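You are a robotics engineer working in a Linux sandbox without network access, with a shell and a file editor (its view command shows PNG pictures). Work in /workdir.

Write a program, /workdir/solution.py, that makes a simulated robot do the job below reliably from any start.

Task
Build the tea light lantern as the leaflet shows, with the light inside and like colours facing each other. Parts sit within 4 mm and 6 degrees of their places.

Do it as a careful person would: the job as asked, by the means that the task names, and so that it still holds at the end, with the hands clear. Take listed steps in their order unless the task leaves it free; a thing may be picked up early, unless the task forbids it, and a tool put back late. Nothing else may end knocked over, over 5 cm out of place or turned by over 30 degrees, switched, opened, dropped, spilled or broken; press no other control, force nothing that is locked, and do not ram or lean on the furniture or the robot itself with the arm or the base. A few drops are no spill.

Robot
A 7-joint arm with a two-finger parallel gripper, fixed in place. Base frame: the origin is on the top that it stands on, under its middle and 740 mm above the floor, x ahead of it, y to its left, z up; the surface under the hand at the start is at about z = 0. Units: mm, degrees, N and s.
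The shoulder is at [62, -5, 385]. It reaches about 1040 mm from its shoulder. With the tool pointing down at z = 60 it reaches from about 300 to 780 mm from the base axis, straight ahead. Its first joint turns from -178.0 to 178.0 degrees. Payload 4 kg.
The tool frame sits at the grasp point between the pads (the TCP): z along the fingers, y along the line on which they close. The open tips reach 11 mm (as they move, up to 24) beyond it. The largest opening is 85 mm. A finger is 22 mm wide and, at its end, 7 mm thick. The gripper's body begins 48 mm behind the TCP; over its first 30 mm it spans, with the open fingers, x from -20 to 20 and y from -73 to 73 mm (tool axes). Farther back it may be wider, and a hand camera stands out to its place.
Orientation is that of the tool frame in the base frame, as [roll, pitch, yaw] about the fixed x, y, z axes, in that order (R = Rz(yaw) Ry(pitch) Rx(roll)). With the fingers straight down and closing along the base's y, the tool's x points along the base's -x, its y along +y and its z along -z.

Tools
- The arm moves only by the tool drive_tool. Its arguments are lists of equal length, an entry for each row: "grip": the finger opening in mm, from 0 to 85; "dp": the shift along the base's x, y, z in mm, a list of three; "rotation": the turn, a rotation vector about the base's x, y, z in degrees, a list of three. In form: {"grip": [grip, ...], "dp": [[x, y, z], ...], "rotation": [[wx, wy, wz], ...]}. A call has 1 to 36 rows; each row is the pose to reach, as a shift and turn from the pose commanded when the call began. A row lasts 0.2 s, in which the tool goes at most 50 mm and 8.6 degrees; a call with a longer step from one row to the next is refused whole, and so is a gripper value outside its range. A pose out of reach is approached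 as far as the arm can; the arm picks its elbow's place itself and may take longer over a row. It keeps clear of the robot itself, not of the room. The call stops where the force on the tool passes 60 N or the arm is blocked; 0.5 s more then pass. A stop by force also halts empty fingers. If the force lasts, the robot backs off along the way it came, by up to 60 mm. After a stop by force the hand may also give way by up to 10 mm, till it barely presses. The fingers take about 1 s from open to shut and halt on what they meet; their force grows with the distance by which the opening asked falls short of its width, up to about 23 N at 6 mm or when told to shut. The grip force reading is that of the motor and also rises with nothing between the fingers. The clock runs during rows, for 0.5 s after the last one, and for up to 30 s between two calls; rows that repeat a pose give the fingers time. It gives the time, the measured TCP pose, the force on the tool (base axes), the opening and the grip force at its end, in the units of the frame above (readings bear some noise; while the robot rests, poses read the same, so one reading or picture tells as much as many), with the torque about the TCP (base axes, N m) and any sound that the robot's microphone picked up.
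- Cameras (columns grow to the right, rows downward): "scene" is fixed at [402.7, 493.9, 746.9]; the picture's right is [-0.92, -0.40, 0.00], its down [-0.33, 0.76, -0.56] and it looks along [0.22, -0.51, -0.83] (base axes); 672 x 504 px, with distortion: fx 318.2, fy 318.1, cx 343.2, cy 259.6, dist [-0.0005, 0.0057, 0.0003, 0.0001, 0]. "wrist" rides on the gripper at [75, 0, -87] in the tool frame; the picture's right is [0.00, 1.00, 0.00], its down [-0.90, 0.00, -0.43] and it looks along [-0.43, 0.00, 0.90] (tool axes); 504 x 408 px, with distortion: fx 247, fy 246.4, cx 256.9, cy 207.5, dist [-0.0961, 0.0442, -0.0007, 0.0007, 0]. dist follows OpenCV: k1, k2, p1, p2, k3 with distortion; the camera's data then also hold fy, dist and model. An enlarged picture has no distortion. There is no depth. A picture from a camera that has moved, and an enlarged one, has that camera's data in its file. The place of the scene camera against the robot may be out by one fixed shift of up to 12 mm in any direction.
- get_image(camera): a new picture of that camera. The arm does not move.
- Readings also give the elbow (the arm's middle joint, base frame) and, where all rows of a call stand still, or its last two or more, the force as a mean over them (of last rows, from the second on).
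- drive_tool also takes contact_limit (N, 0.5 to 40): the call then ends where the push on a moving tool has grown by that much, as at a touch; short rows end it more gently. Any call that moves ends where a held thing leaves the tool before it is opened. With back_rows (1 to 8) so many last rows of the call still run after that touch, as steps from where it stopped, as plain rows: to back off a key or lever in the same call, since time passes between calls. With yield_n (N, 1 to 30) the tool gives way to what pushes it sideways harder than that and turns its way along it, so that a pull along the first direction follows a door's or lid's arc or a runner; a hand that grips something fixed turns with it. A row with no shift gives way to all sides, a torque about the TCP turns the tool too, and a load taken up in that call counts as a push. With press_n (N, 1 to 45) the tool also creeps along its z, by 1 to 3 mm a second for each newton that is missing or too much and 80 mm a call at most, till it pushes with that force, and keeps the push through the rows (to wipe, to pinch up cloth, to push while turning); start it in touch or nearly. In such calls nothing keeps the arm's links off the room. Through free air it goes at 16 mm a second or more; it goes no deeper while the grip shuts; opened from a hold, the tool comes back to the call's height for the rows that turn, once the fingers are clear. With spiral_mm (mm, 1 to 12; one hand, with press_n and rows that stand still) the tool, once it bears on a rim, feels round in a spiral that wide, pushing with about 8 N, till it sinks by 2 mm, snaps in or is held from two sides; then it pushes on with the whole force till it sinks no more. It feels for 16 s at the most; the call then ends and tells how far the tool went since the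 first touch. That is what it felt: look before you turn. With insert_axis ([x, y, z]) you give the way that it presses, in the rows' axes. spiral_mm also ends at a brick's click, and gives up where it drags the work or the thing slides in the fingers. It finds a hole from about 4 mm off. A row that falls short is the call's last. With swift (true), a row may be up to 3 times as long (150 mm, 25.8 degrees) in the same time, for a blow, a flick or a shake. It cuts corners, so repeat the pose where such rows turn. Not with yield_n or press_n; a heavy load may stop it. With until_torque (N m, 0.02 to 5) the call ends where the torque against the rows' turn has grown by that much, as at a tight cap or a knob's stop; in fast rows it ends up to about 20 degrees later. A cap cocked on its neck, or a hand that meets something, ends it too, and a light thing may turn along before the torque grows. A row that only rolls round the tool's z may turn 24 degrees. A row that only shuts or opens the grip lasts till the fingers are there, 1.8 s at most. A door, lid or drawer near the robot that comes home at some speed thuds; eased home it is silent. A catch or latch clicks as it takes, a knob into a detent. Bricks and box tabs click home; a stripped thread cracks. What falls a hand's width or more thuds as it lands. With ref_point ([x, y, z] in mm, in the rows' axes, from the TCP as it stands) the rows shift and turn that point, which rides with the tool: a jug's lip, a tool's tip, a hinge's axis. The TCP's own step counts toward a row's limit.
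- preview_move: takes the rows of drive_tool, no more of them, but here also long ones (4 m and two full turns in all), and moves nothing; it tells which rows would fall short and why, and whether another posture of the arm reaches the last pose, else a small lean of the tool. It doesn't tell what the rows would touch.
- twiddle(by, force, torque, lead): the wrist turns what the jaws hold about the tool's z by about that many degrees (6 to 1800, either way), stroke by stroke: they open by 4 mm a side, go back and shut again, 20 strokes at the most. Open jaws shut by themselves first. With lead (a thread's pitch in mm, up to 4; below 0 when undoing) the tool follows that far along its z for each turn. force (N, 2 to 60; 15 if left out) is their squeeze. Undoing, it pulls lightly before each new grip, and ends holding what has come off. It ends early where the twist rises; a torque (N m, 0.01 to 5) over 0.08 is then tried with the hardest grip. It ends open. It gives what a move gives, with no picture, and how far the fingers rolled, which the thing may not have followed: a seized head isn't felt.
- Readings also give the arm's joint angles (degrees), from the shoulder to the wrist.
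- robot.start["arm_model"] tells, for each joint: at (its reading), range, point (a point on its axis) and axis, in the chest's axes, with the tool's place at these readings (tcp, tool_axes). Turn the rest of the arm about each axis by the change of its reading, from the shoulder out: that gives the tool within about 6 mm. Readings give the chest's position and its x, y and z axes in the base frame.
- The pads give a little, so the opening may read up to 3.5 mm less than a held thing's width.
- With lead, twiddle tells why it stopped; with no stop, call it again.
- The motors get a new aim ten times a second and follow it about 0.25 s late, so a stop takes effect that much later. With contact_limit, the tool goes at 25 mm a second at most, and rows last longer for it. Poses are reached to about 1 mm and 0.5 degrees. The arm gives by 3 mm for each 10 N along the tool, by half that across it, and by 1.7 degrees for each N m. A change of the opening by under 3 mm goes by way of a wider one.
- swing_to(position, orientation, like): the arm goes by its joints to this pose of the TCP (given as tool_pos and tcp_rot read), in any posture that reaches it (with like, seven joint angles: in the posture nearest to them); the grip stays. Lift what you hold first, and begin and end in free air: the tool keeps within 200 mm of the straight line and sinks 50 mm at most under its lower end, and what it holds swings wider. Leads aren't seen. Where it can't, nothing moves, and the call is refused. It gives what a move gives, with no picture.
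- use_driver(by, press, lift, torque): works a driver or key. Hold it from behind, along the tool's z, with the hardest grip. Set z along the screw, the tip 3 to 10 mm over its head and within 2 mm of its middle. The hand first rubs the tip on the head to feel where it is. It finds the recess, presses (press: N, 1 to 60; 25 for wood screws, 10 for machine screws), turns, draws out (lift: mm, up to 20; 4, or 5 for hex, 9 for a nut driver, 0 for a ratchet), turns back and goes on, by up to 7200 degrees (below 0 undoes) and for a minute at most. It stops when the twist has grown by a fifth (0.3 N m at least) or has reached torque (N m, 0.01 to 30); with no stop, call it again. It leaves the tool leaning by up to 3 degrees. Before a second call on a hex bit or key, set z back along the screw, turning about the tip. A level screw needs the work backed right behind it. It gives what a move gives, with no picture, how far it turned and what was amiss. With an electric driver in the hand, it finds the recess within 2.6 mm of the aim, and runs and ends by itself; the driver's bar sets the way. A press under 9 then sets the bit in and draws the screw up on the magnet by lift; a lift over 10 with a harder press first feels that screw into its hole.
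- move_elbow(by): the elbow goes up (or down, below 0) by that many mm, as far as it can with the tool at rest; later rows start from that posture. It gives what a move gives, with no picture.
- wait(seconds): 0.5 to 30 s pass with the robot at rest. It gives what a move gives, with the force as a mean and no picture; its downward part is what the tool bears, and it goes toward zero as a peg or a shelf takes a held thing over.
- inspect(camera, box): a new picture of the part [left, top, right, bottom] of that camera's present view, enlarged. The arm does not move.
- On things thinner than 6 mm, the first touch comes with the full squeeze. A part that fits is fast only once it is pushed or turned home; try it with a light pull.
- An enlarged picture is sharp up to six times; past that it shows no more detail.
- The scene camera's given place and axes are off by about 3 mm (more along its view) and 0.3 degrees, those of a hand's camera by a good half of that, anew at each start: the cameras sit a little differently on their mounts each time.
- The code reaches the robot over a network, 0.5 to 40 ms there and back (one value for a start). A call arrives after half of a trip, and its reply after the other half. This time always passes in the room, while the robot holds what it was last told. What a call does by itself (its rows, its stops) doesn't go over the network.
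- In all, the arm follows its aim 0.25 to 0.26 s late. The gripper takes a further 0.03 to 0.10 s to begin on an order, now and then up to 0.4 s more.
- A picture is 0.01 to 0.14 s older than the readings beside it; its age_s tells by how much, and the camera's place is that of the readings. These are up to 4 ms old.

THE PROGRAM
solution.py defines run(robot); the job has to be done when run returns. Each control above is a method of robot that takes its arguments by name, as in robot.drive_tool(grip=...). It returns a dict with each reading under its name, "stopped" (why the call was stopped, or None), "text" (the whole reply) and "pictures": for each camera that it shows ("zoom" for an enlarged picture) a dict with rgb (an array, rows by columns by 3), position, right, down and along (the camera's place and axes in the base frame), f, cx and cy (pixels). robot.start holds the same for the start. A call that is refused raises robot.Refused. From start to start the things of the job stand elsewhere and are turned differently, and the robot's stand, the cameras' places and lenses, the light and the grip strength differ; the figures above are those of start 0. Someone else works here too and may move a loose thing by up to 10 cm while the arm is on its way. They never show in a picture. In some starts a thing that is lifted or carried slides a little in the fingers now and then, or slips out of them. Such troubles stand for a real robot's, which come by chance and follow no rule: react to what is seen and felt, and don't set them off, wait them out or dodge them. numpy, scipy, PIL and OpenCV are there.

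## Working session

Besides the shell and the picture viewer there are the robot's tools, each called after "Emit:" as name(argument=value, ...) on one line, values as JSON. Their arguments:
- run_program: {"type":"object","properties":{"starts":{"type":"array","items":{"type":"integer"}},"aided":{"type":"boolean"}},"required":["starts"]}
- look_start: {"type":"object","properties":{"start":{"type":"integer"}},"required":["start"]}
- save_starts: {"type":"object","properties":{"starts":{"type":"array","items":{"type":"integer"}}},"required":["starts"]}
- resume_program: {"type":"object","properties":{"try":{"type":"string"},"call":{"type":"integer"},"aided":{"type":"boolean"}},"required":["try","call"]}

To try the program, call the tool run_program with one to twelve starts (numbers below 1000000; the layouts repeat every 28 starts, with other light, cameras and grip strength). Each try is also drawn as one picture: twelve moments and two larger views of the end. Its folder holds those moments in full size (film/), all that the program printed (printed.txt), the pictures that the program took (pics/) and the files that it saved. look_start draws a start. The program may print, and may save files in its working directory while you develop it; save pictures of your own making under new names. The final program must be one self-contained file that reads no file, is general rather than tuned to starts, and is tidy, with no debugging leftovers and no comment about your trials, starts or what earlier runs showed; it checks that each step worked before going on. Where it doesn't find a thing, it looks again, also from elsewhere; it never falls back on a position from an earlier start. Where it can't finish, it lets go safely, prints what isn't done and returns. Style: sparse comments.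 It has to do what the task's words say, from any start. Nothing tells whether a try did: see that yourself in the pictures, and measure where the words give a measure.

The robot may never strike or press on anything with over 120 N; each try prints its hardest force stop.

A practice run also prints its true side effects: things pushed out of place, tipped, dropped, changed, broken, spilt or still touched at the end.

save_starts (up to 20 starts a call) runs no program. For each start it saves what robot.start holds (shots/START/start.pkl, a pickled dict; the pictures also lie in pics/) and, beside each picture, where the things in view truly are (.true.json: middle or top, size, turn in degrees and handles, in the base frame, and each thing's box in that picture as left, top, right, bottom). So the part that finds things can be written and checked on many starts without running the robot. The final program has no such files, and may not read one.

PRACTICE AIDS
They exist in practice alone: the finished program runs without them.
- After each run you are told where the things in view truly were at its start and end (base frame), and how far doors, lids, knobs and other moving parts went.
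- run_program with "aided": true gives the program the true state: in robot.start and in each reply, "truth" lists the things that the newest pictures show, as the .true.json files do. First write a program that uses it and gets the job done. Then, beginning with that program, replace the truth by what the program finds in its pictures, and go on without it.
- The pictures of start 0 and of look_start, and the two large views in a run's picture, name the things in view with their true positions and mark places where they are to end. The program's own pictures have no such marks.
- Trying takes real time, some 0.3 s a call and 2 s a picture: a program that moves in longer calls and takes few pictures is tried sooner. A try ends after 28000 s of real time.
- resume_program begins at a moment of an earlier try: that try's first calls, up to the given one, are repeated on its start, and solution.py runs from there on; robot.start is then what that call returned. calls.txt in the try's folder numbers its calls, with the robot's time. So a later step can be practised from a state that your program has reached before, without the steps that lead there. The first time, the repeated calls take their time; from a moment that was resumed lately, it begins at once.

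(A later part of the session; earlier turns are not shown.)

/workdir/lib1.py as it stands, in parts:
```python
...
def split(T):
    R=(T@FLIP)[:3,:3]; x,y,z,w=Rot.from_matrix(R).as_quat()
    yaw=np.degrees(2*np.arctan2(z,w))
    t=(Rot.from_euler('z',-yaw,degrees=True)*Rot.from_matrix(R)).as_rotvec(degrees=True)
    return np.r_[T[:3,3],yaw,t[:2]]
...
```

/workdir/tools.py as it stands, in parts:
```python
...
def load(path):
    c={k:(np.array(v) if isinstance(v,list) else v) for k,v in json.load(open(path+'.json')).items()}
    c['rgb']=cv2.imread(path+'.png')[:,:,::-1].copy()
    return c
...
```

```bash
cd /workdir; cat src/b_arm.py; cat src/exp1.py
```

```text
# ---------------------------------------------------------------- the robot

SHOULDER = np.array([60.0, 0.0, 385.0])
UPPER_ARM, FOREARM, HAND = 420.8, 314.3, 309.5
STAND = [(np.eye(4), b) for b in ((-95, 130, -135, 225, 0, 102), (10, 110, -50, 50, 0, 440),
                                  (-105, -15, 120, 210, 0, 900))]


def finger_reach(gap):
    """How far the finger tips stand out beyond the TCP."""
    return 24 - 57.15 * (0.996 - np.sqrt(1 - (gap / 114.3 - 0.088) ** 2))


def finger_boxes(gap):
    tip, half = finger_reach(gap), gap / 2
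    one = [(-11, 11, half, half + 7.5, tip - 38, tip), (-12, 12, half + 5, half + 14, tip - 42, tip - 14),
           (-19, 19, half + 2, half + 30, -55, tip - 40)]
    return one + [(a, b, -d, -c, e, f) for a, b, c, d, e, f in one]


def hand_points(gap):
    near = finger_boxes(gap) + [(-20, 20, -73, 73, -78, -48), (50, 100, -22, 22, -120, -72),
                                (-70, -35, -22, 22, -130, -75), (-38, 38, -60, 60, -100, -78)]
    far = [(-42, 42, -42, 42, -350, -100), (30, 90, -50, 50, -200, -135)]
    return np.vstack([box_points(near, 17), box_points(far, 35)])


def bearing(T):
    """Direction of the wrist, seen from the shoulder."""
    wrist = T[:3, 3] - HAND * T[:3, 2] - SHOULDER
    return np.degrees(np.arctan2(wrist[1], wrist[0]))


def top_elbow(T):
    """Wrist and highest elbow for a tool pose, from the shoulder; None if out of reach."""
    wrist = T[:3, 3] - HAND * T[:3, 2] - SHOULDER
    d = norm(wrist)
    if not 252 < d < 727 or np.hypot(*wrist[:2]) < 150:
        return None
    along = wrist / d
    up = np.array([0, 0, 1.0]) - along * along[2]
    a = (d * d + UPPER_ARM ** 2 - FOREARM ** 2) / (2 * d)
    return wrist, along * a + up / norm(up) * np.sqrt(UPPER_ARM ** 2 - a * a)


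def strain(T):
    """Cost of a tool pose for the arm: 0 at ease, infinite beyond its joints' ranges."""
    links = top_elbow(T)
    if links is None or T[2, 2] > -0.2:
        return np.inf
    wrist, elbow = links
    bend = np.degrees(np.arccos(np.clip((wrist - elbow) @ T[:3, 2] / FOREARM, -1, 1)))
    twist = abs(wrap(heading(T @ FLIP) - bearing(T)))
    if bend > 110 or twist > 165:
        return np.inf
    d = norm(wrist)
    return (0.7 * max(0, d - 700) + 0.5 * max(0, 280 - d) + max(0, bend - 95)
            + 0.3 * max(0, twist - 110) + 0.01 * twist)


def to_coords(T, near=None):
    """Position, yaw and tilt of a tool pose; yaw is unwrapped about `near` or the arm's bearing."""
    near = bearing(T) if near is None else near
    yaw = near + wrap(heading(T @ FLIP) - near)
    return np.r_[T[:3, 3], yaw, rotvec(pose(yaw=-yaw) @ T @ FLIP)[:2]]


def from_coords(q):
    return pose(q[:3], q[3], q[4:]) @ FLIP


def steps(waypoints, step=40, turn=8):
    """Tool poses along straight legs between waypoints in coordinates."""
    poses = []
    for a, b in zip(waypoints, waypoints[1:]):
        n = int(np.ceil(max(norm(b[:3] - a[:3]) / step, norm(b[3:] - a[3:]) / turn) - 1e-6))
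        poses += [from_coords(a + (b - a) * (i + 1) / n) for i in range(n)]
    return poses


def find_route(start, goal, points, solids, margin, least_rise=0):
    """The lowest way up, across and down that is in reach and keeps `points` clear of the solids."""
    def lifted(q, z):
        while z > q[2] and strain(from_coords(np.r_[q[:2], z, q[3:]])) == np.inf:
            z -= 15
        return np.r_[q[:2], max(z, q[2]), q[3:]]

    middle = (start[:2] + goal[:2]) / 2 - SHOULDER[:2]
    easy = SHOULDER[:2] + middle * 450 / norm(middle)
    low = max(min(start[2], goal[2]), start[2] + least_rise if least_rise else 0)
    for z in low + np.arange(0, 301, 30):
        a, b = lifted(start, z), lifted(goal, z)
        stops = [[]] + [[np.r_[xy, z, start[3:]], np.r_[xy, z, goal[3:]]] for xy in (goal[:2], start[:2], easy)]
        for via in stops:
            across = [from_coords(a)] + steps([a] + via + [b], 18, 8)
            if any(strain(T) == np.inf for T in across[1:]):
                continue
            if all(clearance(np.vstack([apply(T, points) for T in across[k::4]]), solids) > margin
                   for k in range(min(4, len(across)))):
                return [start, a] + via + [b, goal]
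    return None


class Arm:
    def __init__(self, robot):
        self.robot = robot
        self.read(robot.start)
        self.aim = self.T.copy()
        self.opening = 85.0
        self.yaw = bearing(self.T) + robot.start["joint angles"][6]

    def read(self, reply):
        self.reply = reply
        self.T = np.eye(4)
        self.T[:3, :3] = Rotation.from_euler("xyz", reply["tcp_rot"], degrees=True).as_matrix()
        self.T[:3, 3] = reply["tool_pos"]
        self.gap = reply["finger_gap"]

    def coords(self):
        return to_coords(self.aim, self.yaw)

    def drive(self, poses, **options):
        """Runs through the poses; False if the arm was stopped or fell short."""
        for first in range(0, len(poses), 36):
            rows, begin = poses[first:first + 36], self.aim
            self.read(self.robot.drive_tool(
                grip=[float(self.opening)] * len(rows),
                dp=[(T[:3, 3] - begin[:3, 3]).tolist() for T in rows],
                rotation=[rotvec(T[:3, :3] @ begin[:3, :3].T).tolist() for T in rows], **options))
            short = "out of reach" in self.reply["text"] and norm(self.T[:3, 3] - rows[-1][:3, 3]) > 6
            done = not (self.reply["stopped"] or short)
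            if not done:
                miss = [norm(T[:3, 3] - self.T[:3, 3]) + norm(rotvec(inv(T) @ self.T)) for T in rows]
                rows = rows[:int(np.argmin(miss)) + 1]
            for T in rows:
                self.yaw = to_coords(T, self.yaw)[3]
            self.aim = rows[-1].copy()
            if not done:
                way = self.aim[:3, 3] - begin[:3, 3]
                if "row's line" in (self.reply["stopped"] or "") and norm(way) > 0:
                    self.aim[:3, 3] += way * ((self.T[:3, 3] - self.aim[:3, 3]) @ way) / (way @ way)
                else:
                    self.aim = self.T.copy()
                return False
        return True

    def follow(self, waypoints, step=40, **options):
        poses = steps(waypoints, step) or [self.aim]
        return self.drive(poses + poses[-1:], **options)

    def line(self, T, step=40, **options):
        return self.follow([self.coords(), to_coords(T, self.yaw)], step, **options)

    def slide(self, d, step=30, **options):
        return self.line(shifted(self.aim, d), step, **options)

    def servo(self, T, tolerance, point=(0, 0, 0), **options):
        """Corrects the aim until `point`, given in the tool frame, reads where T would put it."""
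        for _ in range(7):
            at = apply(self.T, point)
            shift, turn = apply(T, point) - at, rotvec(T[:3, :3] @ self.T[:3, :3].T)
            if norm(shift[:2]) < tolerance and abs(shift[2]) < 1.5 and norm(turn) < 0.5:
                break
            gain = 1 if norm(shift) > 3 else 0.6
            move = nudge(np.r_[at + gain * shift, turn * (norm(turn) > 0.25)]) @ pose(-at)
            if not self.line(move @ self.aim, 12, **options):
                return False
        return True

    def grip(self, opening):
        self.opening = opening
        self.drive([self.aim] * 2)

    def lift_elbow(self):
        links = top_elbow(self.T)
        if links is not None and SHOULDER[2] + links[1][2] - self.reply["elbow"][2] > 45:
            self.read(self.robot.move_elbow(by=150))


import pickle
np.set_printoptions(precision=2,suppress=True,linewidth=200)
def project(cam,P):
    P=np.atleast_2d(np.array(P,float))-cam['position']
    z=P@cam['along']; x=P@cam['right']/z; y=P@cam['down']/z
    if 'dist' in cam:
        k1,k2,p1,p2,k3=cam['dist']; r=x*x+y*y; s=1+k1*r+k2*r*r+k3*r**3
        x,y=x*s+2*p1*x*y+p2*(r+2*x*x),y*s+p1*(r+2*y*y)+2*p2*x*y
    return np.c_[cam['cx']+cam['f']*x,cam['cy']+cam.get('fy',cam['f'])*y]

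_drive=Arm.drive
def drive(s,poses,**k):
    r=_drive(s,poses,**k); o=s.reply
    print('  %.1f'%o['time'],s.aim[:3,3],'err',s.T[:3,3]-s.aim[:3,3],'F',o.get('mean force',o['contact_force']),'g',o['finger_gap'],o['grip_force'],np.round(o['joint angles']),'el',o['elbow'],(o['stopped'] or '')[:40],[l for l in o['text'].split('\n') if l[:5] in ('heard','out o')])
    return r
Arm.drive=drive
def run(robot):
    a=Arm(robot); REC=[]
    w=robot.start['pictures']['wrist']; T0=a.T.copy()
    def things(o): return o['truth']['things'] if isinstance(o['truth'],dict) else o['truth']
    def pic(tag,P=None,part=None):
        if P is None: o=robot.get_image(camera='wrist'); p=o['pictures']['wrist']
        else:
            uv=project(w,apply(T0@inv(a.T),P)); lo=uv.min(0); hi=uv.max(0); c=(lo+hi)/2; h=max((hi-lo)[0]/504,(hi-lo)[1]/408,1/6)*np.array([252,204])
            h=np.minimum(h,[252,204]); c=np.clip(c,h,[504,408]-h)
            o=robot.inspect(camera='wrist',box=[float(x) for x in np.r_[c-h,c+h]]); p=o['pictures']['zoom']
        REC.append(dict(tag=tag,pic=p,T=a.T.copy(),gap=a.gap,truth=things(o),part=part,K=K,time=a.reply['time']))
        return things(o)
    def near(tr,name,p):
        L=[t for t in tr if name in t['name']]
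        return min(L,key=lambda t:norm(np.array(t['centre'])-p)) if L else None
    BOX=dict(light=(-19,19,-19,19,0,38),post=(-9,9,-9,9,-17,100),window=(-37,37,-2.5,2.5,0,99),roof=(-58,58,-58,58,0,50))
    MID=dict(light=19,post=41.5,window=49.5,roof=25)
    def see(tag,kind,T,m=10):
        b=np.array(BOX[kind])+[-m,m]*3
        tr=pic(kind+' '+tag,apply(T,box_points([b],500)),T); p=apply(T,(0,0,MID[kind])); t=near(tr,'tea light' if kind=='light' else kind,p)
        e=None if t is None else np.array(t['centre'])-p
        print('#',kind,tag,a.reply['time'],'gap',a.gap,e,t and (t['yaw'],t['tilt']))
        return e is not None and norm(e)<3, t
    tr=things(robot.start)
    posts=[t for t in tr if 'post' in t['name']]
    yaw=posts[0]['yaw']; K=pose(posts[0]['centre'][:2]+[0],yaw)@pose((-125,-30,0)); C=K[:3,3]
    light=near(tr,'tea light',C); roof=near(tr,'roof',C)
    fixed=STAND+[(K,(-67,67,-67,67,0,38)),(K,(108,302,14,46,0,28)),(K,(-288,-112,-12,82,0,24)),(K@pose((0,-192,0),0,(31,0)),(-330,330,-60,0,0,315)),(K,(-900,900,-600,-415,0,1500))]
    P={('post',i):K@pose((125+53*i,30,28)) for i in range(4)}
    P.update({('window',i):K@pose((-125-50*i,35,8),90) for i in range(4)})
    P['roof',0]=pose(roof['centre'][:2]+[8],roof['yaw']); P['light',0]=pose(np.array(light['centre'])-[0,0,19])
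    def solids(skip=None): return fixed+[(T,BOX[k[0]]) for k,T in P.items() if k!=skip]
    def travel(T,extra=None,skip=None,margin=12,rise=0):
        pts=hand_points(a.opening)
        if extra is not None: pts=np.vstack([pts,extra])
        r=find_route(a.coords(),to_coords(T),pts,solids(skip),margin,rise)
        if r is None: raise Failure('no route')
        a.follow(r)
    a.slide((0,0,380-a.T[2,3]))
    b=bearing(pose(C)@FLIP)
    H=lambda p,y,t=0: pose(p,y,(0,t))@FLIP
    ys=min((yaw+90,yaw-90),key=lambda y:abs(wrap(y-b)))
    travel(H(C+[0,0,350],ys)); pic('over'); a.lift_elbow(); print('elbow',a.reply['text'],a.T[:3,3]-a.aim[:3,3])
    for u in (-120,120):
        travel(H(apply(K,(u,0,300)),ys,0)); pic('over')
    pl=apply(K,box_points([(-66,66,-66,66,32,33)],500))
    for off,y,t in (((0,0,230),-80,0),((60,0,190),-30,15),((-60,0,190),30,-15),((0,0,130),90,0),((0,0,130),-90,0)):
        travel(H(apply(pose(C,b),off),b+y,t)); pic('plinth',pl,K)
    def job(key,grasps,goals,gap,depth):
        kind=key[0]; pts=hand_points(gap)
        for k in range(3):
            T=P[key]; best=(np.inf,)
            for c0,g in grasps:
                c=c0+strain(T@g)+strain(raised(T@g,70))
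                if c>=best[0]: continue
                c2,j=min((strain(D@g)+strain(raised(D@g,depth+35)),j) for j,D in enumerate(goals)); c+=c2
                if c>=best[0]: continue
                c+=max(0,12-clearance(apply(T@g,pts),solids(key)))**2*.3
                if c<best[0]: best=(c,g,goals[j])
            c,g,D=best; G=T@g; print('# plan',key,c,to_coords(G),to_coords(D@g))
            a.opening=gap; a.lift_elbow()
            travel(raised(G,85 if kind!='light' else 110)); ok,t=see('seen',kind,T)
            if ok: a.servo(raised(G,55),.6); a.slide((0,0,-55),5,contact_limit=5); a.servo(G,.8); ok,t=see('at',kind,T)
            if ok or t is None: break
            a.slide((0,0,100)); t=near(pic('lost'),'tea light' if kind=='light' else kind,T[:3,3]); P[key]=pose(np.array(t['centre'])-[0,0,MID[kind]],t['yaw'])
        a.grip(0); rel=inv(a.T)@T; see('held',kind,T)
        a.slide((0,0,45),10); ok,t=see('up',kind,a.T@rel)
        ex=apply(rel,box_points([np.array(BOX[kind])-[0,0,0,0,10,0]],15))
        travel(raised(D@inv(rel),depth+25),ex,key,8); ok,t=see('over',kind,a.T@rel)
        if not ok: raise Failure('slid')
        a.servo(raised(D@inv(rel),depth+4),.35,rel[:3,3]); see('near',kind,a.T@rel)
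        if a.slide((0,0,-min(depth+6,14)),2,contact_limit=4) and depth>8: a.slide((0,0,8-depth),5,contact_limit=7)
        print('# seat',(a.T@rel)[:3,3]-D[:3,3]); see('down',kind,a.T@rel)
        if key==('post',0):
            a.slide((0,0,-12),1,contact_limit=22); a.slide((0,0,3),1); a.slide((0,0,12),1); a.slide((0,0,-6),1,contact_limit=4)
        a.grip(min(gap,a.gap+16)); a.slide((0,0,80)); P[key]=D; see('in',kind,D)
    try:
        rnd=lambda z,low:[(abs(t)*.6,pose((0,0,z),y,(0,t))@FLIP@pose((0,0,-(low+11*abs(np.tan(np.radians(t))))))) for y in range(0,360,15) for t in range(-45,46,5)]
        job(('light',0),rnd(12,22.5-5),[K@pose((0,0,32),y) for y in range(0,360,30)],60,6)
        socks=[K@pose((0,0,0),90*k)@pose((-42,-42,32)) for k in range(4)]
        gp=[(abs(t)*.6,pose((0,0,80),y,(0,t))@FLIP) for y in (0,90,180,270) for t in range(-45,46,5)]
        M=[[min(c+strain(P['post',i]@g)+strain(raised(P['post',i]@g,70))+strain(D@g)+strain(raised(D@g,60)) for c,g in gp) for D in socks] for i in range(4)]
        perm=min(itertools.permutations(range(4)),key=lambda q:sum(M[i][q[i]] for i in range(4)))
        for i in range(4): job(('post',i),gp,[socks[perm[i]]],40,17)
        travel(H(C+[0,0,230],ys)); pic('frame',apply(K,box_points([(-56,56,-56,56,32,132)],500)),K)
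        gw=[(abs(t)*.6,pose((0,0,81),y,(0,t))@FLIP) for y in (0,180) for t in range(-45,46,5)]
        for i,k in [(0,0),(2,2),(1,1),(3,3)]:
            job(('window',i),gw,[K@pose((0,0,0),90*k)@pose((0,-42,32),f) for f in (0,180)],25,100)
        job(('roof',0),rnd(42,24-7),[K@pose((0,0,124),y) for y in range(0,360,90)],45,8)
    finally:
        pickle.dump(REC,open('rec.pkl','wb'))
```

```bash
cd /workdir; cut -c1-260 runs/009_start1/printed.txt; ls runs/009_start1 runs/009_start1/pics; cat runs/009_start1/calls.txt | cut -c1-200 | head -60
```

```text
  1.2 [520.1  76.2 380. ] err [ 0.1 -0.1  0.2] F [0.4, -0.6, -0.9] g 85.0 0.1 [-26.  36. -63.  81.  32.  82. 143.] el [273.1, -117.4, 727.0]  []
  4.3 [550. 185. 350.] err [ 0.8  0.5 -1.1] F [0.3, 0.6, -0.1] g 85.0 0.1 [  1.  36. -36.  73.  21.  77.  54.] el [306.0, -0.9, 728.7]  []
elbow time: 4.3
tool_pos: [550.8, 185.5, 348.9]
tcp_rot: [179.8, 0.3, 90.0]
contact_force: [0.3, 0.6, -0.1]
wrist_torque: [0.02, 0.02, -0.01]
finger_gap: 85.0
grip_force: 0.1
joint angles: [1.4, 36.3, -35.7, 72.9, 21.1, 77.1, 53.6]
elbow: [306.0, -0.9, 728.7]
joints allow a turn about the tool's z of: [280.0, -140.0]
chest position: [-0.0, 0.2, 384.9]
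chest axes: [[1.0, 0.0, 0.0], [0.0, 1.0, 0.0], [0.0, 0.0, 1.0]] [ 0.8  0.5 -1.1]
  5.9 [430. 185. 300.] err [-1.6  1.2 -0.3] F [-0.1, -0.2, -0.7] g 85.0 0.0 [ -2.  26. -40. 101.  19.  60.  45.] el [237.8, -12.5, 763.2]  []
  7.8 [670. 185. 300.] err [-0.7  1.1  0.3] F [-0.1, 0.3, -0.3] g 85.0 0.0 [  6.  54. -32.  46.  26.  85.  62.] el [397.9, 30.0, 633.5]  []
  12.4 [550. 185. 230.] err [-0.2  0.5  0.5] F [-0.9, 0.0, -0.3] g 85.0 0.1 [ 22.  38.   2.  85.  -2.  56. -79.] el [305.3, 90.0, 712.9]  []
  14.8 [606.13 206.19 190.  ] err [-0.03 -0.69  0.6 ] F [-1.2, 0.5, 1.0] g 85.0 0.0 [ 12.  60. -14.  52.   4.  82. -31.] el [417.6, 72.3, 598.7]  []
  17.3 [493.87 163.81 190.  ] err [-0.97 -0.11 -0.9 ] F [0.3, -0.5, 0.5] g 85.0 0.2 [ -7.  35. -31. 113.  23.  24.  14.] el [298.7, -34.4, 729.2]  []
  19.7 [550. 185. 130.] err [0.1 0.2 0.1] F [-0.2, 0.1, -0.2] g 85.0 0.0 [ -2.  55. -40.  89.  42.  52.  58.] el [403.2, -17.2, 625.0]  []
  25.1 [550. 185. 130.] err [-0.3  0.2  0.9] F [-0.4, -0.9, 0.1] g 85.0 0.0 [ 24.  47.   6.  90.  -6.  43. -84.] el [343.8, 120.0, 670.4]  []
# plan ('light', 0) 16.71755200744008 [761.52 160.76  40.51  75.    -0.   -25.  ] [540.76 182.52  64.51  15.    -0.   -25.  ]
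  31.4 [761.52 160.76 150.51] err [ 0.38  0.84 -0.31] F [0.3, -0.2, 0.5] g 60.7 0.2 [-14.  76. -59.  48.  37.  62.  56.] el [450.5, -108.6, 493.2]  []
# light seen 31.4 gap 60.7 [0. 0. 0.] (-100.0, 0)
  33.1 [761.15 159.92  95.82] err [-0.55  0.18 -0.92] F [0.7, 0.0, -0.7] g 60.7 0.0 [-14.  81. -58.  48.  40.  58.  57.] el [461.1, -110.8, 458.0]  []
  34.1 [761.71 160.32  96.18] err [-0.21  0.08 -1.28] F [0.0, 0.3, 0.5] g 60.7 0.0 [-14.  81. -58.  48.  40.  58.  57.] el [461.5, -110.0, 455.0]  []
  37.0 [761.71 160.32  41.18] err [ 0.29 -0.22 -0.78] F [0.5, -0.1, 0.5] g 60.7 0.0 [-13.  86. -57.  47.  40.  55.  59.] el [466.1, -101.1, 423.6]  []
  37.9 [761.42 160.72  41.25] err [ 0.68 -0.72 -0.45] F [-0.5, -0.1, 0.1] g 60.7 0.1 [-13.  85. -57.  47.  40.  55.  59.] el [465.9, -108.1, 423.9]  []
  38.8 [761.08 161.17  41.07] err [ 0.02 -0.47  0.73] F [0.0, -0.4, 0.6] g 60.7 0.1 [-14.  85. -57.  47.  40.  55.  58.] el [465.7, -107.3, 423.5]  []
# light at 38.8 gap 60.7 [0. 0. 0.] (-100.0, 0)
  40.4 [761.08 161.17  41.07] err [ 0.12 -0.57  0.83] F [0.18, -0.14, 0.01] g 37.5 37.7 [-14.  85. -57.  47.  40.  55.  58.] el [465.7, -107.3, 423.5]  []
# light held 40.4 gap 37.5 [0. 0. 0.] (-100.0, 0)
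  42.1 [761.08 161.17  86.07] err [ 0.62 -0.37  1.03] F [0.8, -0.9, -1.9] g 37.5 38.5 [-14.  81. -57.  48.  38.  57.  57.] el [457.4, -110.9, 452.1]  []
# light up 42.1 gap 37.5 [-0.51 -0.23 -0.22] (-100.0, 0)
  44.1 [599.3 141.5 114.2] err [0. 0. 0.] F [-1.6, -1.9, 0.1] g 37.5 0.1 [-28.  66. -55.  93.  44.  36.  40.] el [394.6, -186.4, 563.1] stopped in row 7: the arm was blocked; t []
# light over 44.1 gap 37.5 [ 60.91  -1.87 -78.28] (-81.0, 133)
Traceback (most recent call last):
  File "solution.py", line 367, in run
    job(('light',0),rnd(12,22.5-5),[K@pose((0,0,32),y) for y in range(0,360,30)],60,6)
    ~~~^^^^^^^^^^^^^^^^^^^^^^^^^^^^^^^^^^^^^^^^^^^^^^^^^^^^^^^^^^^^^^^^^^^^^^^^^^^^^^^
  File "solution.py", line 358, in job
    if not ok: raise Failure('slid')
               ^^^^^^^^^^^^^^^^^^^^^
<run_path>.Failure: slid
runs/009_start1:
calls.txt
film
film.png
pics
printed.txt
rec.pkl
solution.py

runs/009_start1/pics:
000_scene.json
000_scene.png
000_wrist.json
000_wrist.png
003_wrist.json
003_wrist.png
006_wrist.json
006_wrist.png
008_wrist.json
008_wrist.png
011_zoom.json
011_zoom.png
013_zoom.json
013_zoom.png
015_zoom.json
015_zoom.png
018_zoom.json
018_zoom.png
021_zoom.json
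021_zoom.png
024_zoom.json
024_zoom.png
031_zoom.json
031_zoom.png
033_zoom.json
033_zoom.png
036_zoom.json
036_zoom.png
038_zoom.json
038_zoom.png
1 1.2 s drive_tool
2 4.3 s drive_tool
3 4.3 s get_image
4 5.9 s drive_tool
5 5.9 s get_image
6 7.8 s drive_tool
7 7.8 s get_image
8 12.4 s drive_tool
9 12.5 s inspect
10 14.8 s drive_tool
11 14.8 s inspect
12 17.3 s drive_tool
13 17.3 s inspect
14 19.7 s drive_tool
15 19.7 s inspect
16 25.1 s drive_tool
17 25.1 s inspect
18 31.4 s drive_tool
19 31.4 s inspect
20 33.1 s drive_tool
21 34.1 s drive_tool
22 37.0 s drive_tool
23 37.9 s drive_tool
24 38.8 s drive_tool
25 38.8 s inspect
26 40.4 s drive_tool
27 40.4 s inspect
28 42.1 s drive_tool
29 42.1 s inspect
30 44.1 s drive_tool
31 44.1 s inspect
```

```bash
cd /workdir; cat lib0.py tools.py mont.py; cat t_ba.py; python3 -c "
import pickle
s=pickle.load(open('shots/1/start.pkl','rb'))
print(s.keys()); print(s['arm_model']); print(s['text'])
"
```

```text
import numpy as np, cv2, pickle
from scipy.spatial.transform import Rotation as Rot

def down(yaw):
    return Rot.from_euler('xyz',[180,0,yaw],degrees=True)

class Arm:
    def __init__(s,robot):
        s.r=robot; s.last=robot.start
        s.p=np.array(robot.start['tool_pos'],float)
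        s.R=Rot.from_euler('xyz',robot.start['tcp_rot'],degrees=True)
        s.g=85.
        s.n=0
    def go(s,p=None,R=None,g=None,step=40,hold=0,**kw):
        p=s.p if p is None else np.array(p,float); R=s.R if R is None else R
        if g is not None: s.g=g
        d=p-s.p; w=(R*s.R.inv()).as_rotvec(degrees=True)
        n=max(1,int(np.ceil(max(np.linalg.norm(d)/step,np.linalg.norm(w)/8))))
        f=[(i+1)/n for i in range(n)]+[1]*hold
        o=s.r.drive_tool(grip=[s.g]*len(f),dp=[(d*k).tolist() for k in f],rotation=[(w*k).tolist() for k in f],**kw)
        s.last=o
        s.p=p;s.R=R
        print('go',np.round(p,1),'->',o['tool_pos'],o['tcp_rot'],o['contact_force'],o['finger_gap'],o['stopped'],o['joint angles'])
        return o
    def save(s,o,name):
        for c,p in o['pictures'].items():
            cv2.imwrite(f'{name}_{c}.png',p['rgb'][:,:,::-1])
        pickle.dump(o,open(name+'.pkl','wb'))

def project(cam,P):
    P=np.atleast_2d(np.array(P,float))-cam['position']
    z=P@cam['along']; x=P@cam['right']/z; y=P@cam['down']/z
    if 'dist' in cam:
        k1,k2,p1,p2,k3=cam['dist']; r=x*x+y*y; s=1+k1*r+k2*r*r+k3*r**3
        x,y=x*s+2*p1*x*y+p2*(r+2*x*x),y*s+p1*(r+2*y*y)+2*p2*x*y
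    return np.c_[cam['cx']+cam['f']*x,cam['cy']+cam.get('fy',cam['f'])*y]
def zoom(robot,cam,name,P,k):
    u,v=project(cam,P)[0]; h,w=cam['rgb'].shape[:2]
    b=[u-w/k/2,v-h/k/2,u+w/k/2,v+h/k/2]
    b=[max(0,b[0]),max(0,b[1]),min(w,b[2]),min(h,b[3])]
    o=robot.inspect(camera=name,box=[float(x) for x in b])
    print(o['text'],b)
    return o['pictures']['zoom']
import json,cv2,numpy as np
from lib0 import project
def load(path):
    c={k:(np.array(v) if isinstance(v,list) else v) for k,v in json.load(open(path+'.json')).items()}
    c['rgb']=cv2.imread(path+'.png')[:,:,::-1].copy()
    return c
def rect(c,cx,cy,z,half,res,grid=None):
    n=int(2*half/res)
    u=(np.arange(n)+.5)*res-half
    X,Y=np.meshgrid(cx+u,cy-u)
    p=project(c,np.c_[X.ravel(),Y.ravel(),np.full(n*n,z)]).astype(np.float32)
    im=cv2.remap(c['rgb'][:,:,::-1],p[:,0].reshape(n,n),p[:,1].reshape(n,n),cv2.INTER_CUBIC).copy()
    if grid:
        for k in np.arange(-int(half/grid),int(half/grid)+1)*grid:
            q=int(round((k+half)/res))
            for a in np.arange(-int(half/grid),int(half/grid)+1)*grid:
                r=int(round((a+half)/res)); cv2.circle(im,(q,r),1,(0,255,0) if k and a else (0,0,255),-1)
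    return im
def back(c,u,v,z):
    d=c['along']+(u-c['cx'])/c['f']*c['right']+(v-c['cy'])/c['f']*c['down']
    return c['position']+d*(z-c['position'][2])/d[2]
import sys,cv2,numpy as np,os
def mont(files,out,cols=4,scale=1,rot=False,label=True):
    g=[]
    for f in files:
        im=cv2.imread(f) if isinstance(f,str) else f
        if rot: im=im[::-1,::-1]
        im=cv2.resize(im,(int(504*scale),int(504*scale*im.shape[0]/im.shape[1])),interpolation=cv2.INTER_AREA if scale<1 else cv2.INTER_CUBIC)
        c=np.zeros((int(408*scale),int(504*scale),3),np.uint8); h=min(c.shape[0],im.shape[0]); c[:h]=im[:h]
        if label and isinstance(f,str): cv2.putText(c,os.path.basename(f)[:-4],(4,14),0,.45,(0,255,0),1)
        g.append(c)
    while len(g)%cols: g.append(g[0]*0)
    cv2.imwrite(out,np.vstack([np.hstack(g[i:i+cols]) for i in range(0,len(g),cols)]))
if __name__=='__main__':
    mont(sys.argv[4:],sys.argv[1],int(sys.argv[2]),float(sys.argv[3]))
from tools import *
from scipy.optimize import least_squares
from scipy.ndimage import map_coordinates, gaussian_filter
from scipy.spatial.transform import Rotation as Rot
np.set_printoptions(precision=3,suppress=True)
cams=[load('runs/006_start1/pics/%03d_zoom'%n) for n in (12,20,30,41,15,25,33,44)]
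def corr(c,e):
    A=np.array([c['right'],c['down'],c['along']]); u,_,vt=np.linalg.svd(A); A=u@vt
    B=Rot.from_rotvec(e[3:6],degrees=True).as_matrix().T@A
    d=dict(c); d['position']=c['position']+e[:3]@A; d['right'],d['down'],d['along']=B
    d['f']=c['f']*(1+e[6])
    return d
def model(q):
    x,y,z,yaw,sp,h=q
    P=[];N=[]
    for sx in (-1,1):
        for sy in (-1,1):
            for n in ((1,0),(0,1),(-1,0),(0,-1)):
                n=np.array(n);t=np.array([-n[1],n[0]])
                for s in np.linspace(-.7,.7,6):
                    P.append(np.r_[np.array([sx,sy])*sp+n*h+t*h*s,0]);N.append(np.r_[t,0])
    R=Rot.from_euler('z',yaw,degrees=True)
    return R.apply(P)+[x,y,z],R.apply(N)
q=np.r_[550,185,34,0,42,6.3,np.zeros(7)]
for it,rng in enumerate((10,5,3,3)):
    obs=[]
    P,T=model(q[:6])
    for c in cams:
        d=corr(c,q[6:]); p=project(d,P); t=project(d,P+T*.1)-p; t/=np.linalg.norm(t,axis=1)[:,None]
        n=np.c_[t[:,1],-t[:,0]]
        g=gaussian_filter((c['rgb'].astype(float).mean(2)),.7)
        s=np.arange(-rng,rng+.01,.25)
        pr=sum(map_coordinates(g,[p[:,1,None]+n[:,1,None]*s+k*t[:,1,None],p[:,0,None]+n[:,0,None]*s+k*t[:,0,None]],order=3) for k in (-1,0,1))
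        gr=-np.gradient(pr,axis=1)
        if gr.mean()<0: gr=-gr
        i=gr.argmax(1).clip(1,len(s)-2); r=np.arange(len(i))
        a,b,cc=gr[r,i-1],gr[r,i],gr[r,i+1]
        o=s[i]+.25*np.clip(.5*(a-cc)/(a-2*b+cc-1e-9),-1,1)
        obs.append((p+n*o[:,None],n))
    def res(q,fix=True):
        P,T=model(q[:6])
        return np.concatenate([((project(corr(c,q[6:]),P)-m)*n).sum(1) for c,(m,n) in zip(cams,obs)]+[q[6:9]/2*1,q[9:12]/.2,[q[12]/.01]])
    r=least_squares(res,q,loss='soft_l1',f_scale=.3,x_scale='jac'); q=r.x
    print(q,np.median(abs(r.fun)))
e=r.fun[:-7].reshape(8,16,6)
print(np.median(e,2).round(2))
J=r.jac; print(np.sqrt(np.diag(np.linalg.inv(J.T@J)))*.3)
dict_keys(['stopped', 'text', 'time', 'tool_pos', 'tcp_rot', 'contact_force', 'wrist_torque', 'finger_gap', 'grip_force', 'joint angles', 'elbow', 'chest position', 'chest axes', 'pictures', 'arm_model'])
{'at': [-26.06, 38.6, -61.55, 87.27, 34.63, 74.91, 140.6], 'range': [[-175.0, 175.0], [-126.0, 126.0], [-175.0, 175.0], [2.0, 145.0], [-175.0, 175.0], [-117.0, 117.0], [-175.0, 175.0]], 'point': [[60.0, 0.0, -128.3], [57.6, -4.8, 0.0], [172.7, -68.2, 164.5], [288.0, -121.2, 332.4], [441.1, 11.1, 281.8], [520.0, 76.1, 254.3], [520.0, 76.3, 86.8]], 'axis': [[0.0, 0.0, 1.0], [0.4393, 0.8983, 0.0], [-0.5604, 0.2741, -0.7815], [-0.408, 0.7298, 0.5485], [-0.7466, -0.6125, 0.2596], [-0.6343, 0.7731, -0.0003], [-0.0007, -0.0002, 1.0]], 'slides': [False, False, False, False, False, False, False], 'tcp': [520.1, 76.3, -55.2], 'tool_axes': [[-1.0, 0.0005, -0.0007], [0.0005, 1.0, 0.0002], [0.0007, 0.0002, -1.0]]}
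time: 0.0
tool_pos: [520.1, 76.2, 329.5]
tcp_rot: [-180.0, 0.0, -180.0]
contact_force: [0.4, 0.1, 0.2]
wrist_torque: [0.0, 0.03, 0.02]
finger_gap: 85.0
grip_force: 0.0
joint angles: [-26.1, 38.6, -61.6, 87.3, 34.6, 74.9, 140.6]
elbow: [291.4, -119.6, 714.0]
chest position: [-0.0, 0.2, 384.9]
chest axes: [[1.0, 0.0, 0.0], [0.0, 1.0, 0.0], [0.0, 0.0, 1.0]]
```

```bash
cd /workdir; for d in runs/*; do echo $d $(ls $d | tr '\n' ' ') $(wc -l < $d/printed.txt); done; head -30 runs/008_start0/printed.txt | cut -c1-220; cat all.txt | head -60
```

```text
runs/002_start1 pics
runs/004_start1 calls.txt film.png printed.txt solution.py 27
runs/005_start1 calls.txt film.png printed.txt solution.py 19
runs/006_start1 calls.txt film.png printed.txt solution.py 79
runs/007_start4 calls.txt film.png printed.txt solution.py 251
runs/008_start0 calls.txt film.png printed.txt solution.py 224
runs/008_start15 calls.txt film.png printed.txt solution.py 233
runs/008_start17 calls.txt film.png printed.txt solution.py 214
runs/008_start27 calls.txt film.png printed.txt solution.py 216
runs/008_start8 calls.txt film.png printed.txt solution.py 235
runs/008_start9 calls.txt film.png printed.txt solution.py 77
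runs/009_start1 calls.txt film film.png pics printed.txt rec.pkl solution.py 48
runs/009_start9 calls.txt film film.png pics printed.txt solution.py 13
  aim [535.5 -93.1 380. ] err [ 0.  -0.2  1.1] [-0.1 -0.1 -0. ] F [0.2, 0.2, -1.0] g 85.4 0.0 [  20.   31.   52.   80.  -24.   81. -148.] None []
  aim [500. 265. 350.] err [-0.3  0.4  0.3] [-0.1 -0.2  0. ] F [0.1, 1.1, -0.1] g 85.4 0.2 [ 23.  31. -14.  76.   7.  74.  53.] None []
  aim [610. 265. 300.] err [ 0.9 -1.5  0. ] [-0.1  0.1 -0.2] F [0.4, 0.0, -0.5] g 85.4 0.2 [ 20.  47. -12.  56.   9.  78.  59.] None []
  aim [390. 265. 300.] err [ 0.5 -0.2 -0.4] [-0.1 -0.1 -0.2] F [0.4, 0.2, 0.2] g 85.4 0.1 [ 27.  23. -16. 100.   7.  58.  44.] None []
plan 0.21659954239669615 (-30, np.float64(26.733288706367443), 75, 0)
  aim [124. 325. 230.] err [ 1.2  1.2 -0.8] [ 0.26 -0.17  0.1 ] F [-0.6, 0.0, -0.2] g 60.6 0.1 [ 64.  20. -18. 122.  10.  39. -14.] None []
  aim [124. 325. 150.] err [ 1.8 -0.3 -1.4] [-0.1   0.03  0.  ] F [0.1, -0.1, -0.8] g 60.6 0.1 [ 70.  31. -11. 127.  15.  23. -18.] None []
# light seen 17.0 gap 60.6 (array([0., 0., 0.]), -51.0, 0)
  aim [124.  325.   58.5] err [ 1.1 -0.5 -0.8] [-0.1   0.03  0.  ] F [0.2, 0.2, 0.1] g 60.6 0.1 [ 76.  46.  -3. 129.  19.   6. -22.] None []
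# light near 18.3 gap 60.6 (array([0., 0., 0.]), -51.0, 0)
  aim [124.  325.   28.5] err [ 1.6  1.3 -0.1] [ 0.07 -0.12  0.1 ] F [0.7, 0.5, 0.1] g 60.6 0.1 [ 78.  51.  -0. 128.  19.   1. -22.] None []
  aim [124.  325.   28.5] err [1.7 1.4 0.1] [ 0.07 -0.12  0.1 ] F [-0.18, -0.03, 0.06] g 38.1 23.0 [ 78.  50.  -0. 128.  19.   1. -22.] None []
  aim [124. 325. 200.] err [-1.5  0.6  1.5] [ 0.07 -0.12  0.1 ] F [0.5, 0.5, -0.1] g 38.1 22.4 [ 67.  23. -16. 124.  11.  34. -16.] None []
# light up 23.2 gap 38.1 (array([-0.52, -2.61, -0.  ]), -51.0, 0)
  aim [500. 265. 200.] err [ 3.3 -0.5  0.2] [-0.07 -0.07  0.1 ] F [0.2, -0.1, 0.4] g 38.1 23.1 [26. 40. -7. 88.  6. 51. 10.] None []
  aim [500.  265.   73.5] err [-0.3  0.1  1.5] [-0.  -0.   0.2] F [0.0, -0.2, 0.0] g 38.1 22.4 [28. 53. -5. 92.  7. 35.  8.] None []
# light over 27.5 gap 38.1 (array([-1.7, -1.1, -0.5]), -81.0, 0)
  aim [500.  265.   58.5] err [1.2 0.4 2.2] [-0.  -0.   0.2] F [-1.5, 1.6, 2.7] g 38.1 22.2 [28. 54. -5. 92.  8. 34.  8.] None []
  aim [500.  265.   58.5] err [ 1.  -0.7  0.6] [-0.  -0.   0.2] F [0.14, 0.05, 0.17] g 54.7 0.1 [28. 54. -5. 92.  8. 34.  8.] None []
  aim [500.  265.  118.5] err [ 0.7 -1.   0.8] [-0.  -0.   0.2] F [0.7, -0.5, 0.4] g 54.7 0.0 [27. 48. -6. 92.  7. 41.  9.] None []
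# light in 33.0 gap 54.7 (array([ 0., -1., -1.]), -81.0, 0)
  aim [500.  265.  218.5] err [ 0.1  0.8 -0.1] [ 0.07 -0.07  0.2 ] F [0.5, 0.7, -0.3] g 54.7 0.1 [26. 39. -8. 88.  6. 54.  9.] None []
# POST 0 0 1.3843673698398222 180 0
  aim [375. 235. 190.] err [-0.5  1.4 -0.6] [ 0.2 -0.2  0.1] F [-0.5, -0.5, -0.1] g 39.7 0.0 [ 40.  29.   4. 114.  -4.  36. -33.] None []
  aim [375. 235. 165.] err [0.1 0.  0.3] [ 0.1 -0.1  0.3] F [-0.8, -0.2, 0.2] g 39.7 0.0 [ 39.  32.   4. 116.  -4.  32. -32.] None []
# seen 39.6 gap 39.7 (array([0. , 0. , 0.5]), 180.0, 0)
  aim [375. 235. 113.] err [ 0.   0.7 -0.8] [0.1 0.  0.3] F [0.3, -0.4, 0.4] g 39.7 0.1 [ 39.  39.   3. 117.  -5.  24. -32.] None []
  aim [375.   234.44 113.64] err [ 0.5   0.06 -0.24] [ 0.1 -0.1  0.3] F [0.1, -0.5, 0.0] g 39.7 0.0 [ 38.  39.   3. 117.  -5.  24. -32.] None []
  aim [374.6  234.84 113.32] err [ 0.3   0.76 -0.02] [ 0.1 -0.1  0.3] F [-0.3, -0.5, 0.7] g 39.7 0.0 [ 39.  39.   3. 117.  -5.  24. -32.] None []
  aim [374.68 234.36 113.08] err [0.22 1.14 0.22] [ 0.1 -0.1  0.3] F [-0.4, -0.6, -0.6] g 39.7 0.1 [ 39.  39.   3. 117.  -5.  24. -32.] None []
== 0 [535.5, -93.1, 319.7] cam [402.7 493.9 746.9] 318.2 (504, 672, 3) wrist 247.0 (408, 504, 3) [0.0, -0.1, 384.9]
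    battery tea light      [124.0, 325.0, 19.0] [38.0, 38.0, 38.0] -51.0 0 [0.0, 38.0] {}
    grooved lantern post   [375.0, 235.0, 70.0] [18.0, 18.0, 117.0] -180.0 0 [11.0, 128.0] {}
    grooved lantern post   [322.0, 235.0, 70.0] [18.0, 18.0, 117.0] -180.0 0 [11.0, 128.0] {}
    grooved lantern post   [269.0, 235.0, 70.0] [18.0, 18.0, 117.0] -180.0 0 [11.0, 128.0] {}
    grooved lantern post   [216.0, 235.0, 70.0] [18.0, 18.0, 117.0] -180.0 0 [11.0, 128.0] {}
    red window panel       [625.0, 230.0, 58.0] [74.0, 5.0, 99.0] 90.0 0 [8.0, 107.0] {}
    blue window panel      [675.0, 230.0, 58.0] [74.0, 5.0, 99.0] 90.0 0 [8.0, 107.0] {}
    red window panel       [725.0, 230.0, 58.0] [74.0, 5.0, 99.0] 90.0 0 [8.0, 107.0] {}
    blue window panel      [775.0, 230.0, 58.0] [74.0, 5.0, 99.0] 90.0 0 [8.0, 107.0] {}
    stepped lantern roof   [755.0, 369.0, 33.0] [116.0, 116.0, 50.0] -56.0 0 [8.0, 58.0] {}
== 1 [520.1, 76.2, 329.5] cam [400.8 494.6 746.2] 335.9 (504, 672, 3) wrist 247.0 (408, 504, 3) [-0.0, 0.2, 384.9]
    battery tea light      [764.0, 170.0, 27.0] [38.0, 38.0, 38.0] -100.0 0 [8.0, 46.0] {}
    grooved lantern post   [675.0, 215.0, 70.0] [18.0, 18.0, 117.0] 0.0 0 [11.0, 128.0] {}
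    grooved lantern post   [728.0, 215.0, 70.0] [18.0, 18.0, 117.0] 0.0 0 [11.0, 128.0] {}
    grooved lantern post   [781.0, 215.0, 70.0] [18.0, 18.0, 117.0] 0.0 0 [11.0, 128.0] {}
    grooved lantern post   [834.0, 215.0, 70.0] [18.0, 18.0, 117.0] 0.0 0 [11.0, 128.0] {}
    red window panel       [425.0, 220.0, 58.0] [74.0, 5.0, 99.0] -90.0 0 [8.0, 107.0] {}
    blue window panel      [375.0, 220.0, 58.0] [74.0, 5.0, 99.0] -90.0 0 [8.0, 107.0] {}
    red window panel       [325.0, 220.0, 58.0] [74.0, 5.0, 99.0] -90.0 0 [8.0, 107.0] {}
    blue window panel      [275.0, 220.0, 58.0] [74.0, 5.0, 99.0] -90.0 0 [8.0, 107.0] {}
    stepped lantern roof   [365.0, 85.0, 33.0] [116.0, 116.0, 50.0] -180.0 0 [8.0, 58.0] {}
    lantern leaflet        [625.0, -112.0, 133.0] [420.0, 193.0, 265.0] 178.0 0 [0.0, 265.0] {}
    marble lantern plinth  [550.0, 185.0, 23.0] [116.0, 116.0, 30.0] -180.0 0 [8.0, 38.0] {}
    black project board    [550.0, 160.0, 15.0] [640.0, 280.0, 30.0] -180.0 0 [0.0, 30.0] {}
== 2 [542.1, -38.8, 350.9] cam [ 57.8 648.3 747.9] 269.9 (504, 672, 3) wrist 247.0 (408, 504, 3) [-0.1, -0.0, 384.7]
    battery tea light      [551.0, 286.0, 27.0] [38.0, 38.0, 38.0] 102.0 0 [8.0, 46.0] {}
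    grooved lantern post   [625.0, 215.0, 70.0] [18.0, 18.0, 117.0] 0.0 0 [11.0, 128.0] {}
    grooved lantern post   [678.0, 215.0, 70.0] [18.0, 18.0, 117.0] 0.0 0 [11.0, 128.0] {}
    grooved lantern post   [731.0, 215.0, 70.0] [18.0, 18.0, 117.0] 0.0 0 [11.0, 128.0] {}
    grooved lantern post   [784.0, 215.0, 70.0] [18.0, 18.0, 117.0] 0.0 0 [11.0, 128.0] {}
    red window panel       [375.0, 220.0, 58.0] [74.0, 5.0, 99.0] -90.0 0 [8.0, 107.0] {}
    blue window panel      [325.0, 220.0, 58.0] [74.0, 5.0, 99.0] -90.0 0 [8.0, 107.0] {}
    red window panel       [275.0, 220.0, 58.0] [74.0, 5.0, 99.0] -90.0 0 [8.0, 107.0] {}
    blue window panel      [225.0, 220.0, 58.0] [74.0, 5.0, 99.0] -90.0 0 [8.0, 107.0] {}
    stepped lantern roof   [252.0, 68.0, 33.0] [116.0, 116.0, 50.0] -168.0 0 [8.0, 58.0] {}
    lantern leaflet        [500.0, -110.0, 133.0] [420.0, 193.0, 265.0] 180.0 0 [0.0, 265.0] {}
    marble lantern plinth  [500.0, 185.0, 23.0] [116.0, 116.0, 30.0] -180.0 0 [8.0, 38.0] {}
    black project board    [500.0, 160.0, 15.0] [640.0, 280.0, 30.0] -180.0 0 [0.0, 30.0] {}
== 3 [223.6, 509.9, 265.0] cam [398.7 644.5 586.2] 357.9 (504, 672, 3) wrist 247.0 (408, 504, 3) [0.2, 0.0, 384.6]
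    battery tea light      [737.0, 265.0, 27.0] [38.0, 38.0, 38.0] -170.0 0 [8.0, 46.0] {}
    grooved lantern post   [625.0, 215.0, 70.0] [18.0, 18.0, 117.0] 0.0 0 [11.0, 128.0] {}
    grooved lantern post   [678.0, 215.0, 70.0] [18.0, 18.0, 117.0] 0.0 0 [11.0, 128.0] {}
    grooved lantern post   [731.0, 215.0, 70.0] [18.0, 18.0, 117.0] 0.0 0 [11.0, 128.0] {}
    grooved lantern post   [784.0, 215.0, 70.0] [18.0, 18.0, 117.0] 0.0 0 [11.0, 128.0] {}
    red window panel       [375.0, 220.0, 58.0] [74.0, 5.0, 99.0] -90.0 0 [8.0, 107.0] {}
    blue window panel      [325.0, 220.0, 58.0] [74.0, 5.0, 99.0] -90.0 0 [8.0, 107.0] {}
    red window panel       [275.0, 220.0, 58.0] [74.0, 5.0, 99.0] -90.0 0 [8.0, 107.0] {}
    blue window panel      [225.0, 220.0, 58.0] [74.0, 5.0, 99.0] -90.0 0 [8.0, 107.0] {}
    stepped lantern roof   [321.0, 98.0, 33.0] [116.0, 116.0, 50.0] -171.0 0 [8.0, 58.0] {}
== 4 [510.8, -71.7, 350.1] cam [227.1 494.5 589. ] 312.5 (504, 672, 3) wrist 247.0 (408, 504, 3) [-0.1, -0.2, 385.0]
    battery tea light      [767.0, 83.0, 27.0] [38.0, 38.0, 38.0] 171.0 0 [8.0, 46.0] {}
    grooved lantern post   [675.0, 215.0, 70.0] [18.0, 18.0, 117.0] 0.0 0 [11.0, 128.0] {}
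    grooved lantern post   [728.0, 215.0, 70.0] [18.0, 18.0, 117.0] 0.0 0 [11.0, 128.0] {}
    grooved lantern post   [781.0, 215.0, 70.0] [18.0, 18.0, 117.0] 0.0 0 [11.0, 128.0] {}
    grooved lantern post   [834.0, 215.0, 70.0] [18.0, 18.0, 117.0] 0.0 0 [11.0, 128.0] {}
    red window panel       [425.0, 220.0, 58.0] [74.0, 5.0, 99.0] -90.0 0 [8.0, 107.0] {}
    blue window panel      [375.0, 220.0, 58.0] [74.0, 5.0, 99.0] -90.0 0 [8.0, 107.0] {}
    red window panel       [325.0, 220.0, 58.0] [74.0, 5.0, 99.0] -90.0 0 [8.0, 107.0] {}
    blue window panel      [275.0, 220.0, 58.0] [74.0, 5.0, 99.0] -90.0 0 [8.0, 107.0] {}bash: runs/002_start1/printed.txt: No such file or directory
```

```bash
cd /workdir; cat > t_null.py <<'E'
import re,pickle,numpy as np
from scipy.spatial.transform import Rotation as Rot
np.set_printoptions(precision=2,suppress=True,linewidth=200)
class Kin:
    def __init__(s,m):
        s.q0=np.array(m['at']); s.p=np.array(m['point']); s.a=np.array(m['axis']); s.a/=np.linalg.norm(s.a,axis=1)[:,None]
        s.T=np.eye(4); s.T[:3,:3]=np.array(m['tool_axes']).T; s.T[:3,3]=m['tcp']
    def fk(s,q):
        M=np.eye(4); P=[];A=[]
        for p,a,d in zip(s.p,s.a,q-s.q0):
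            P.append(M[:3,:3]@p+M[:3,3]);A.append(M[:3,:3]@a)
            R=Rot.from_rotvec(a*d,degrees=True).as_matrix(); X=np.eye(4);X[:3,:3]=R;X[:3,3]=p-R@p; M=M@X
        T=M@s.T; P=np.array(P);A=np.array(A)
        J=np.vstack([np.cross(A,T[:3,3]-P).T/1000,A.T])
        return T,J,P
def joints(path):
    Q=[]
    for l in open(path):
        m=re.findall(r'\[((?:\s*-?\d+\.\s*){7})\]',l)
        if m: Q.append([float(x) for x in m[0].split()])
    return np.array(Q)
if __name__=='__main__':
  for run,st in (('008_start0',0),('008_start15',15),('008_start17',17),('008_start27',27),('008_start8',8),('009_start1',1),('007_start4',4)):
    s=pickle.load(open(f'shots/{st}/start.pkl','rb')); k=Kin(s['arm_model']); Q=joints(f'runs/{run}/printed.txt')
    N=[]
    for q in Q:
        T,J,P=k.fk(q); n=np.linalg.svd(J)[2][-1]; N.append(n*np.sign(n[2]))
    N=np.array(N)
    e=(N*(Q-k.q0)).sum(1)
    # regress free reference
    ref=np.linalg.lstsq(N,(N*Q).sum(1),rcond=None)[0]; e2=(N*(Q-ref)).sum(1)
    dq=np.diff(Q,axis=0); big=np.linalg.norm(dq,axis=1)>15
    nm=(N[1:]+N[:-1])/2
    print(run,len(Q),k.q0,'null off start rms',e.std(),e.mean(),'free ref',ref,e2.std(),'null part of big steps',((nm*dq).sum(1)[big]).std(),np.linalg.norm(dq,axis=1)[big].mean())
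E
python3 t_null.py
```

```text
008_start0 172 [  19.56   34.08   50.83   87.23  -27.22   71.73 -144.91] null off start rms 36.06082837566289 10.608838103505112 free ref [ 152.96  180.36 -130.57 2151.91  -52.1   -64.54  -76.89] 8.396942211647502 null part of big steps 3.3857831980488746 54.68344302618908
008_start15 181 [  24.19   36.33   46.22   92.02  -28.41   64.   -150.81] null off start rms 24.63459927120132 39.93211693742518 free ref [   51.83     8.64    24.45 -1407.34   -48.44    46.78   -33.14] 5.141077821023612 null part of big steps 1.4321878453903267 48.817788239849214
008_start17 162 [ 27.64  27.25 -14.44  80.19   6.85  73.41 137.49] null off start rms 23.991210303173414 -14.318085287656226 free ref [   39.12    55.08    68.08 -3332.81   -96.39    -4.45   -29.11] 6.96280716404197 null part of big steps 4.801475154091839 57.78537646495988
008_start27 164 [ 37.88  26.1   -9.09  89.44   4.41  64.81 132.06] null off start rms 35.1858440952042 84.72284948049969 free ref [  349.37    64.84    -1.33 -8329.81  -217.96    73.01   -18.63] 7.2235911319511334 null part of big steps 23.470578438510543 61.08345672621556
008_start8 183 [ -47.73   30.15    4.34   82.     -2.35   67.94 -127.63] null off start rms 21.884791401916992 42.362798165063914 free ref [ -59.75   64.61   -7.61 -529.7   -27.54   42.54  -22.05] 6.463545060465479 null part of big steps 1.7017462275149744 48.48866418094065
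009_start1 18 [-26.06  38.6  -61.55  87.27  34.63  74.91 140.6 ] null off start rms 16.390070966406014 -19.01396500626676 free ref [-149.65   35.82   21.23 2916.25  173.49   44.69  150.73] 2.59314869302093 null part of big steps 7.938405408342273 98.89435638728088
007_start4 241 [  24.41   28.5    52.05   89.56  -23.13   73.34 -149.02] null off start rms 27.161459508313133 20.00402131584311 free ref [  -6.01   88.08  -42.73 4407.9    88.1    16.27   56.67] 9.87830847964726 null part of big steps 1.1719694829462164 57.77242708146363
```

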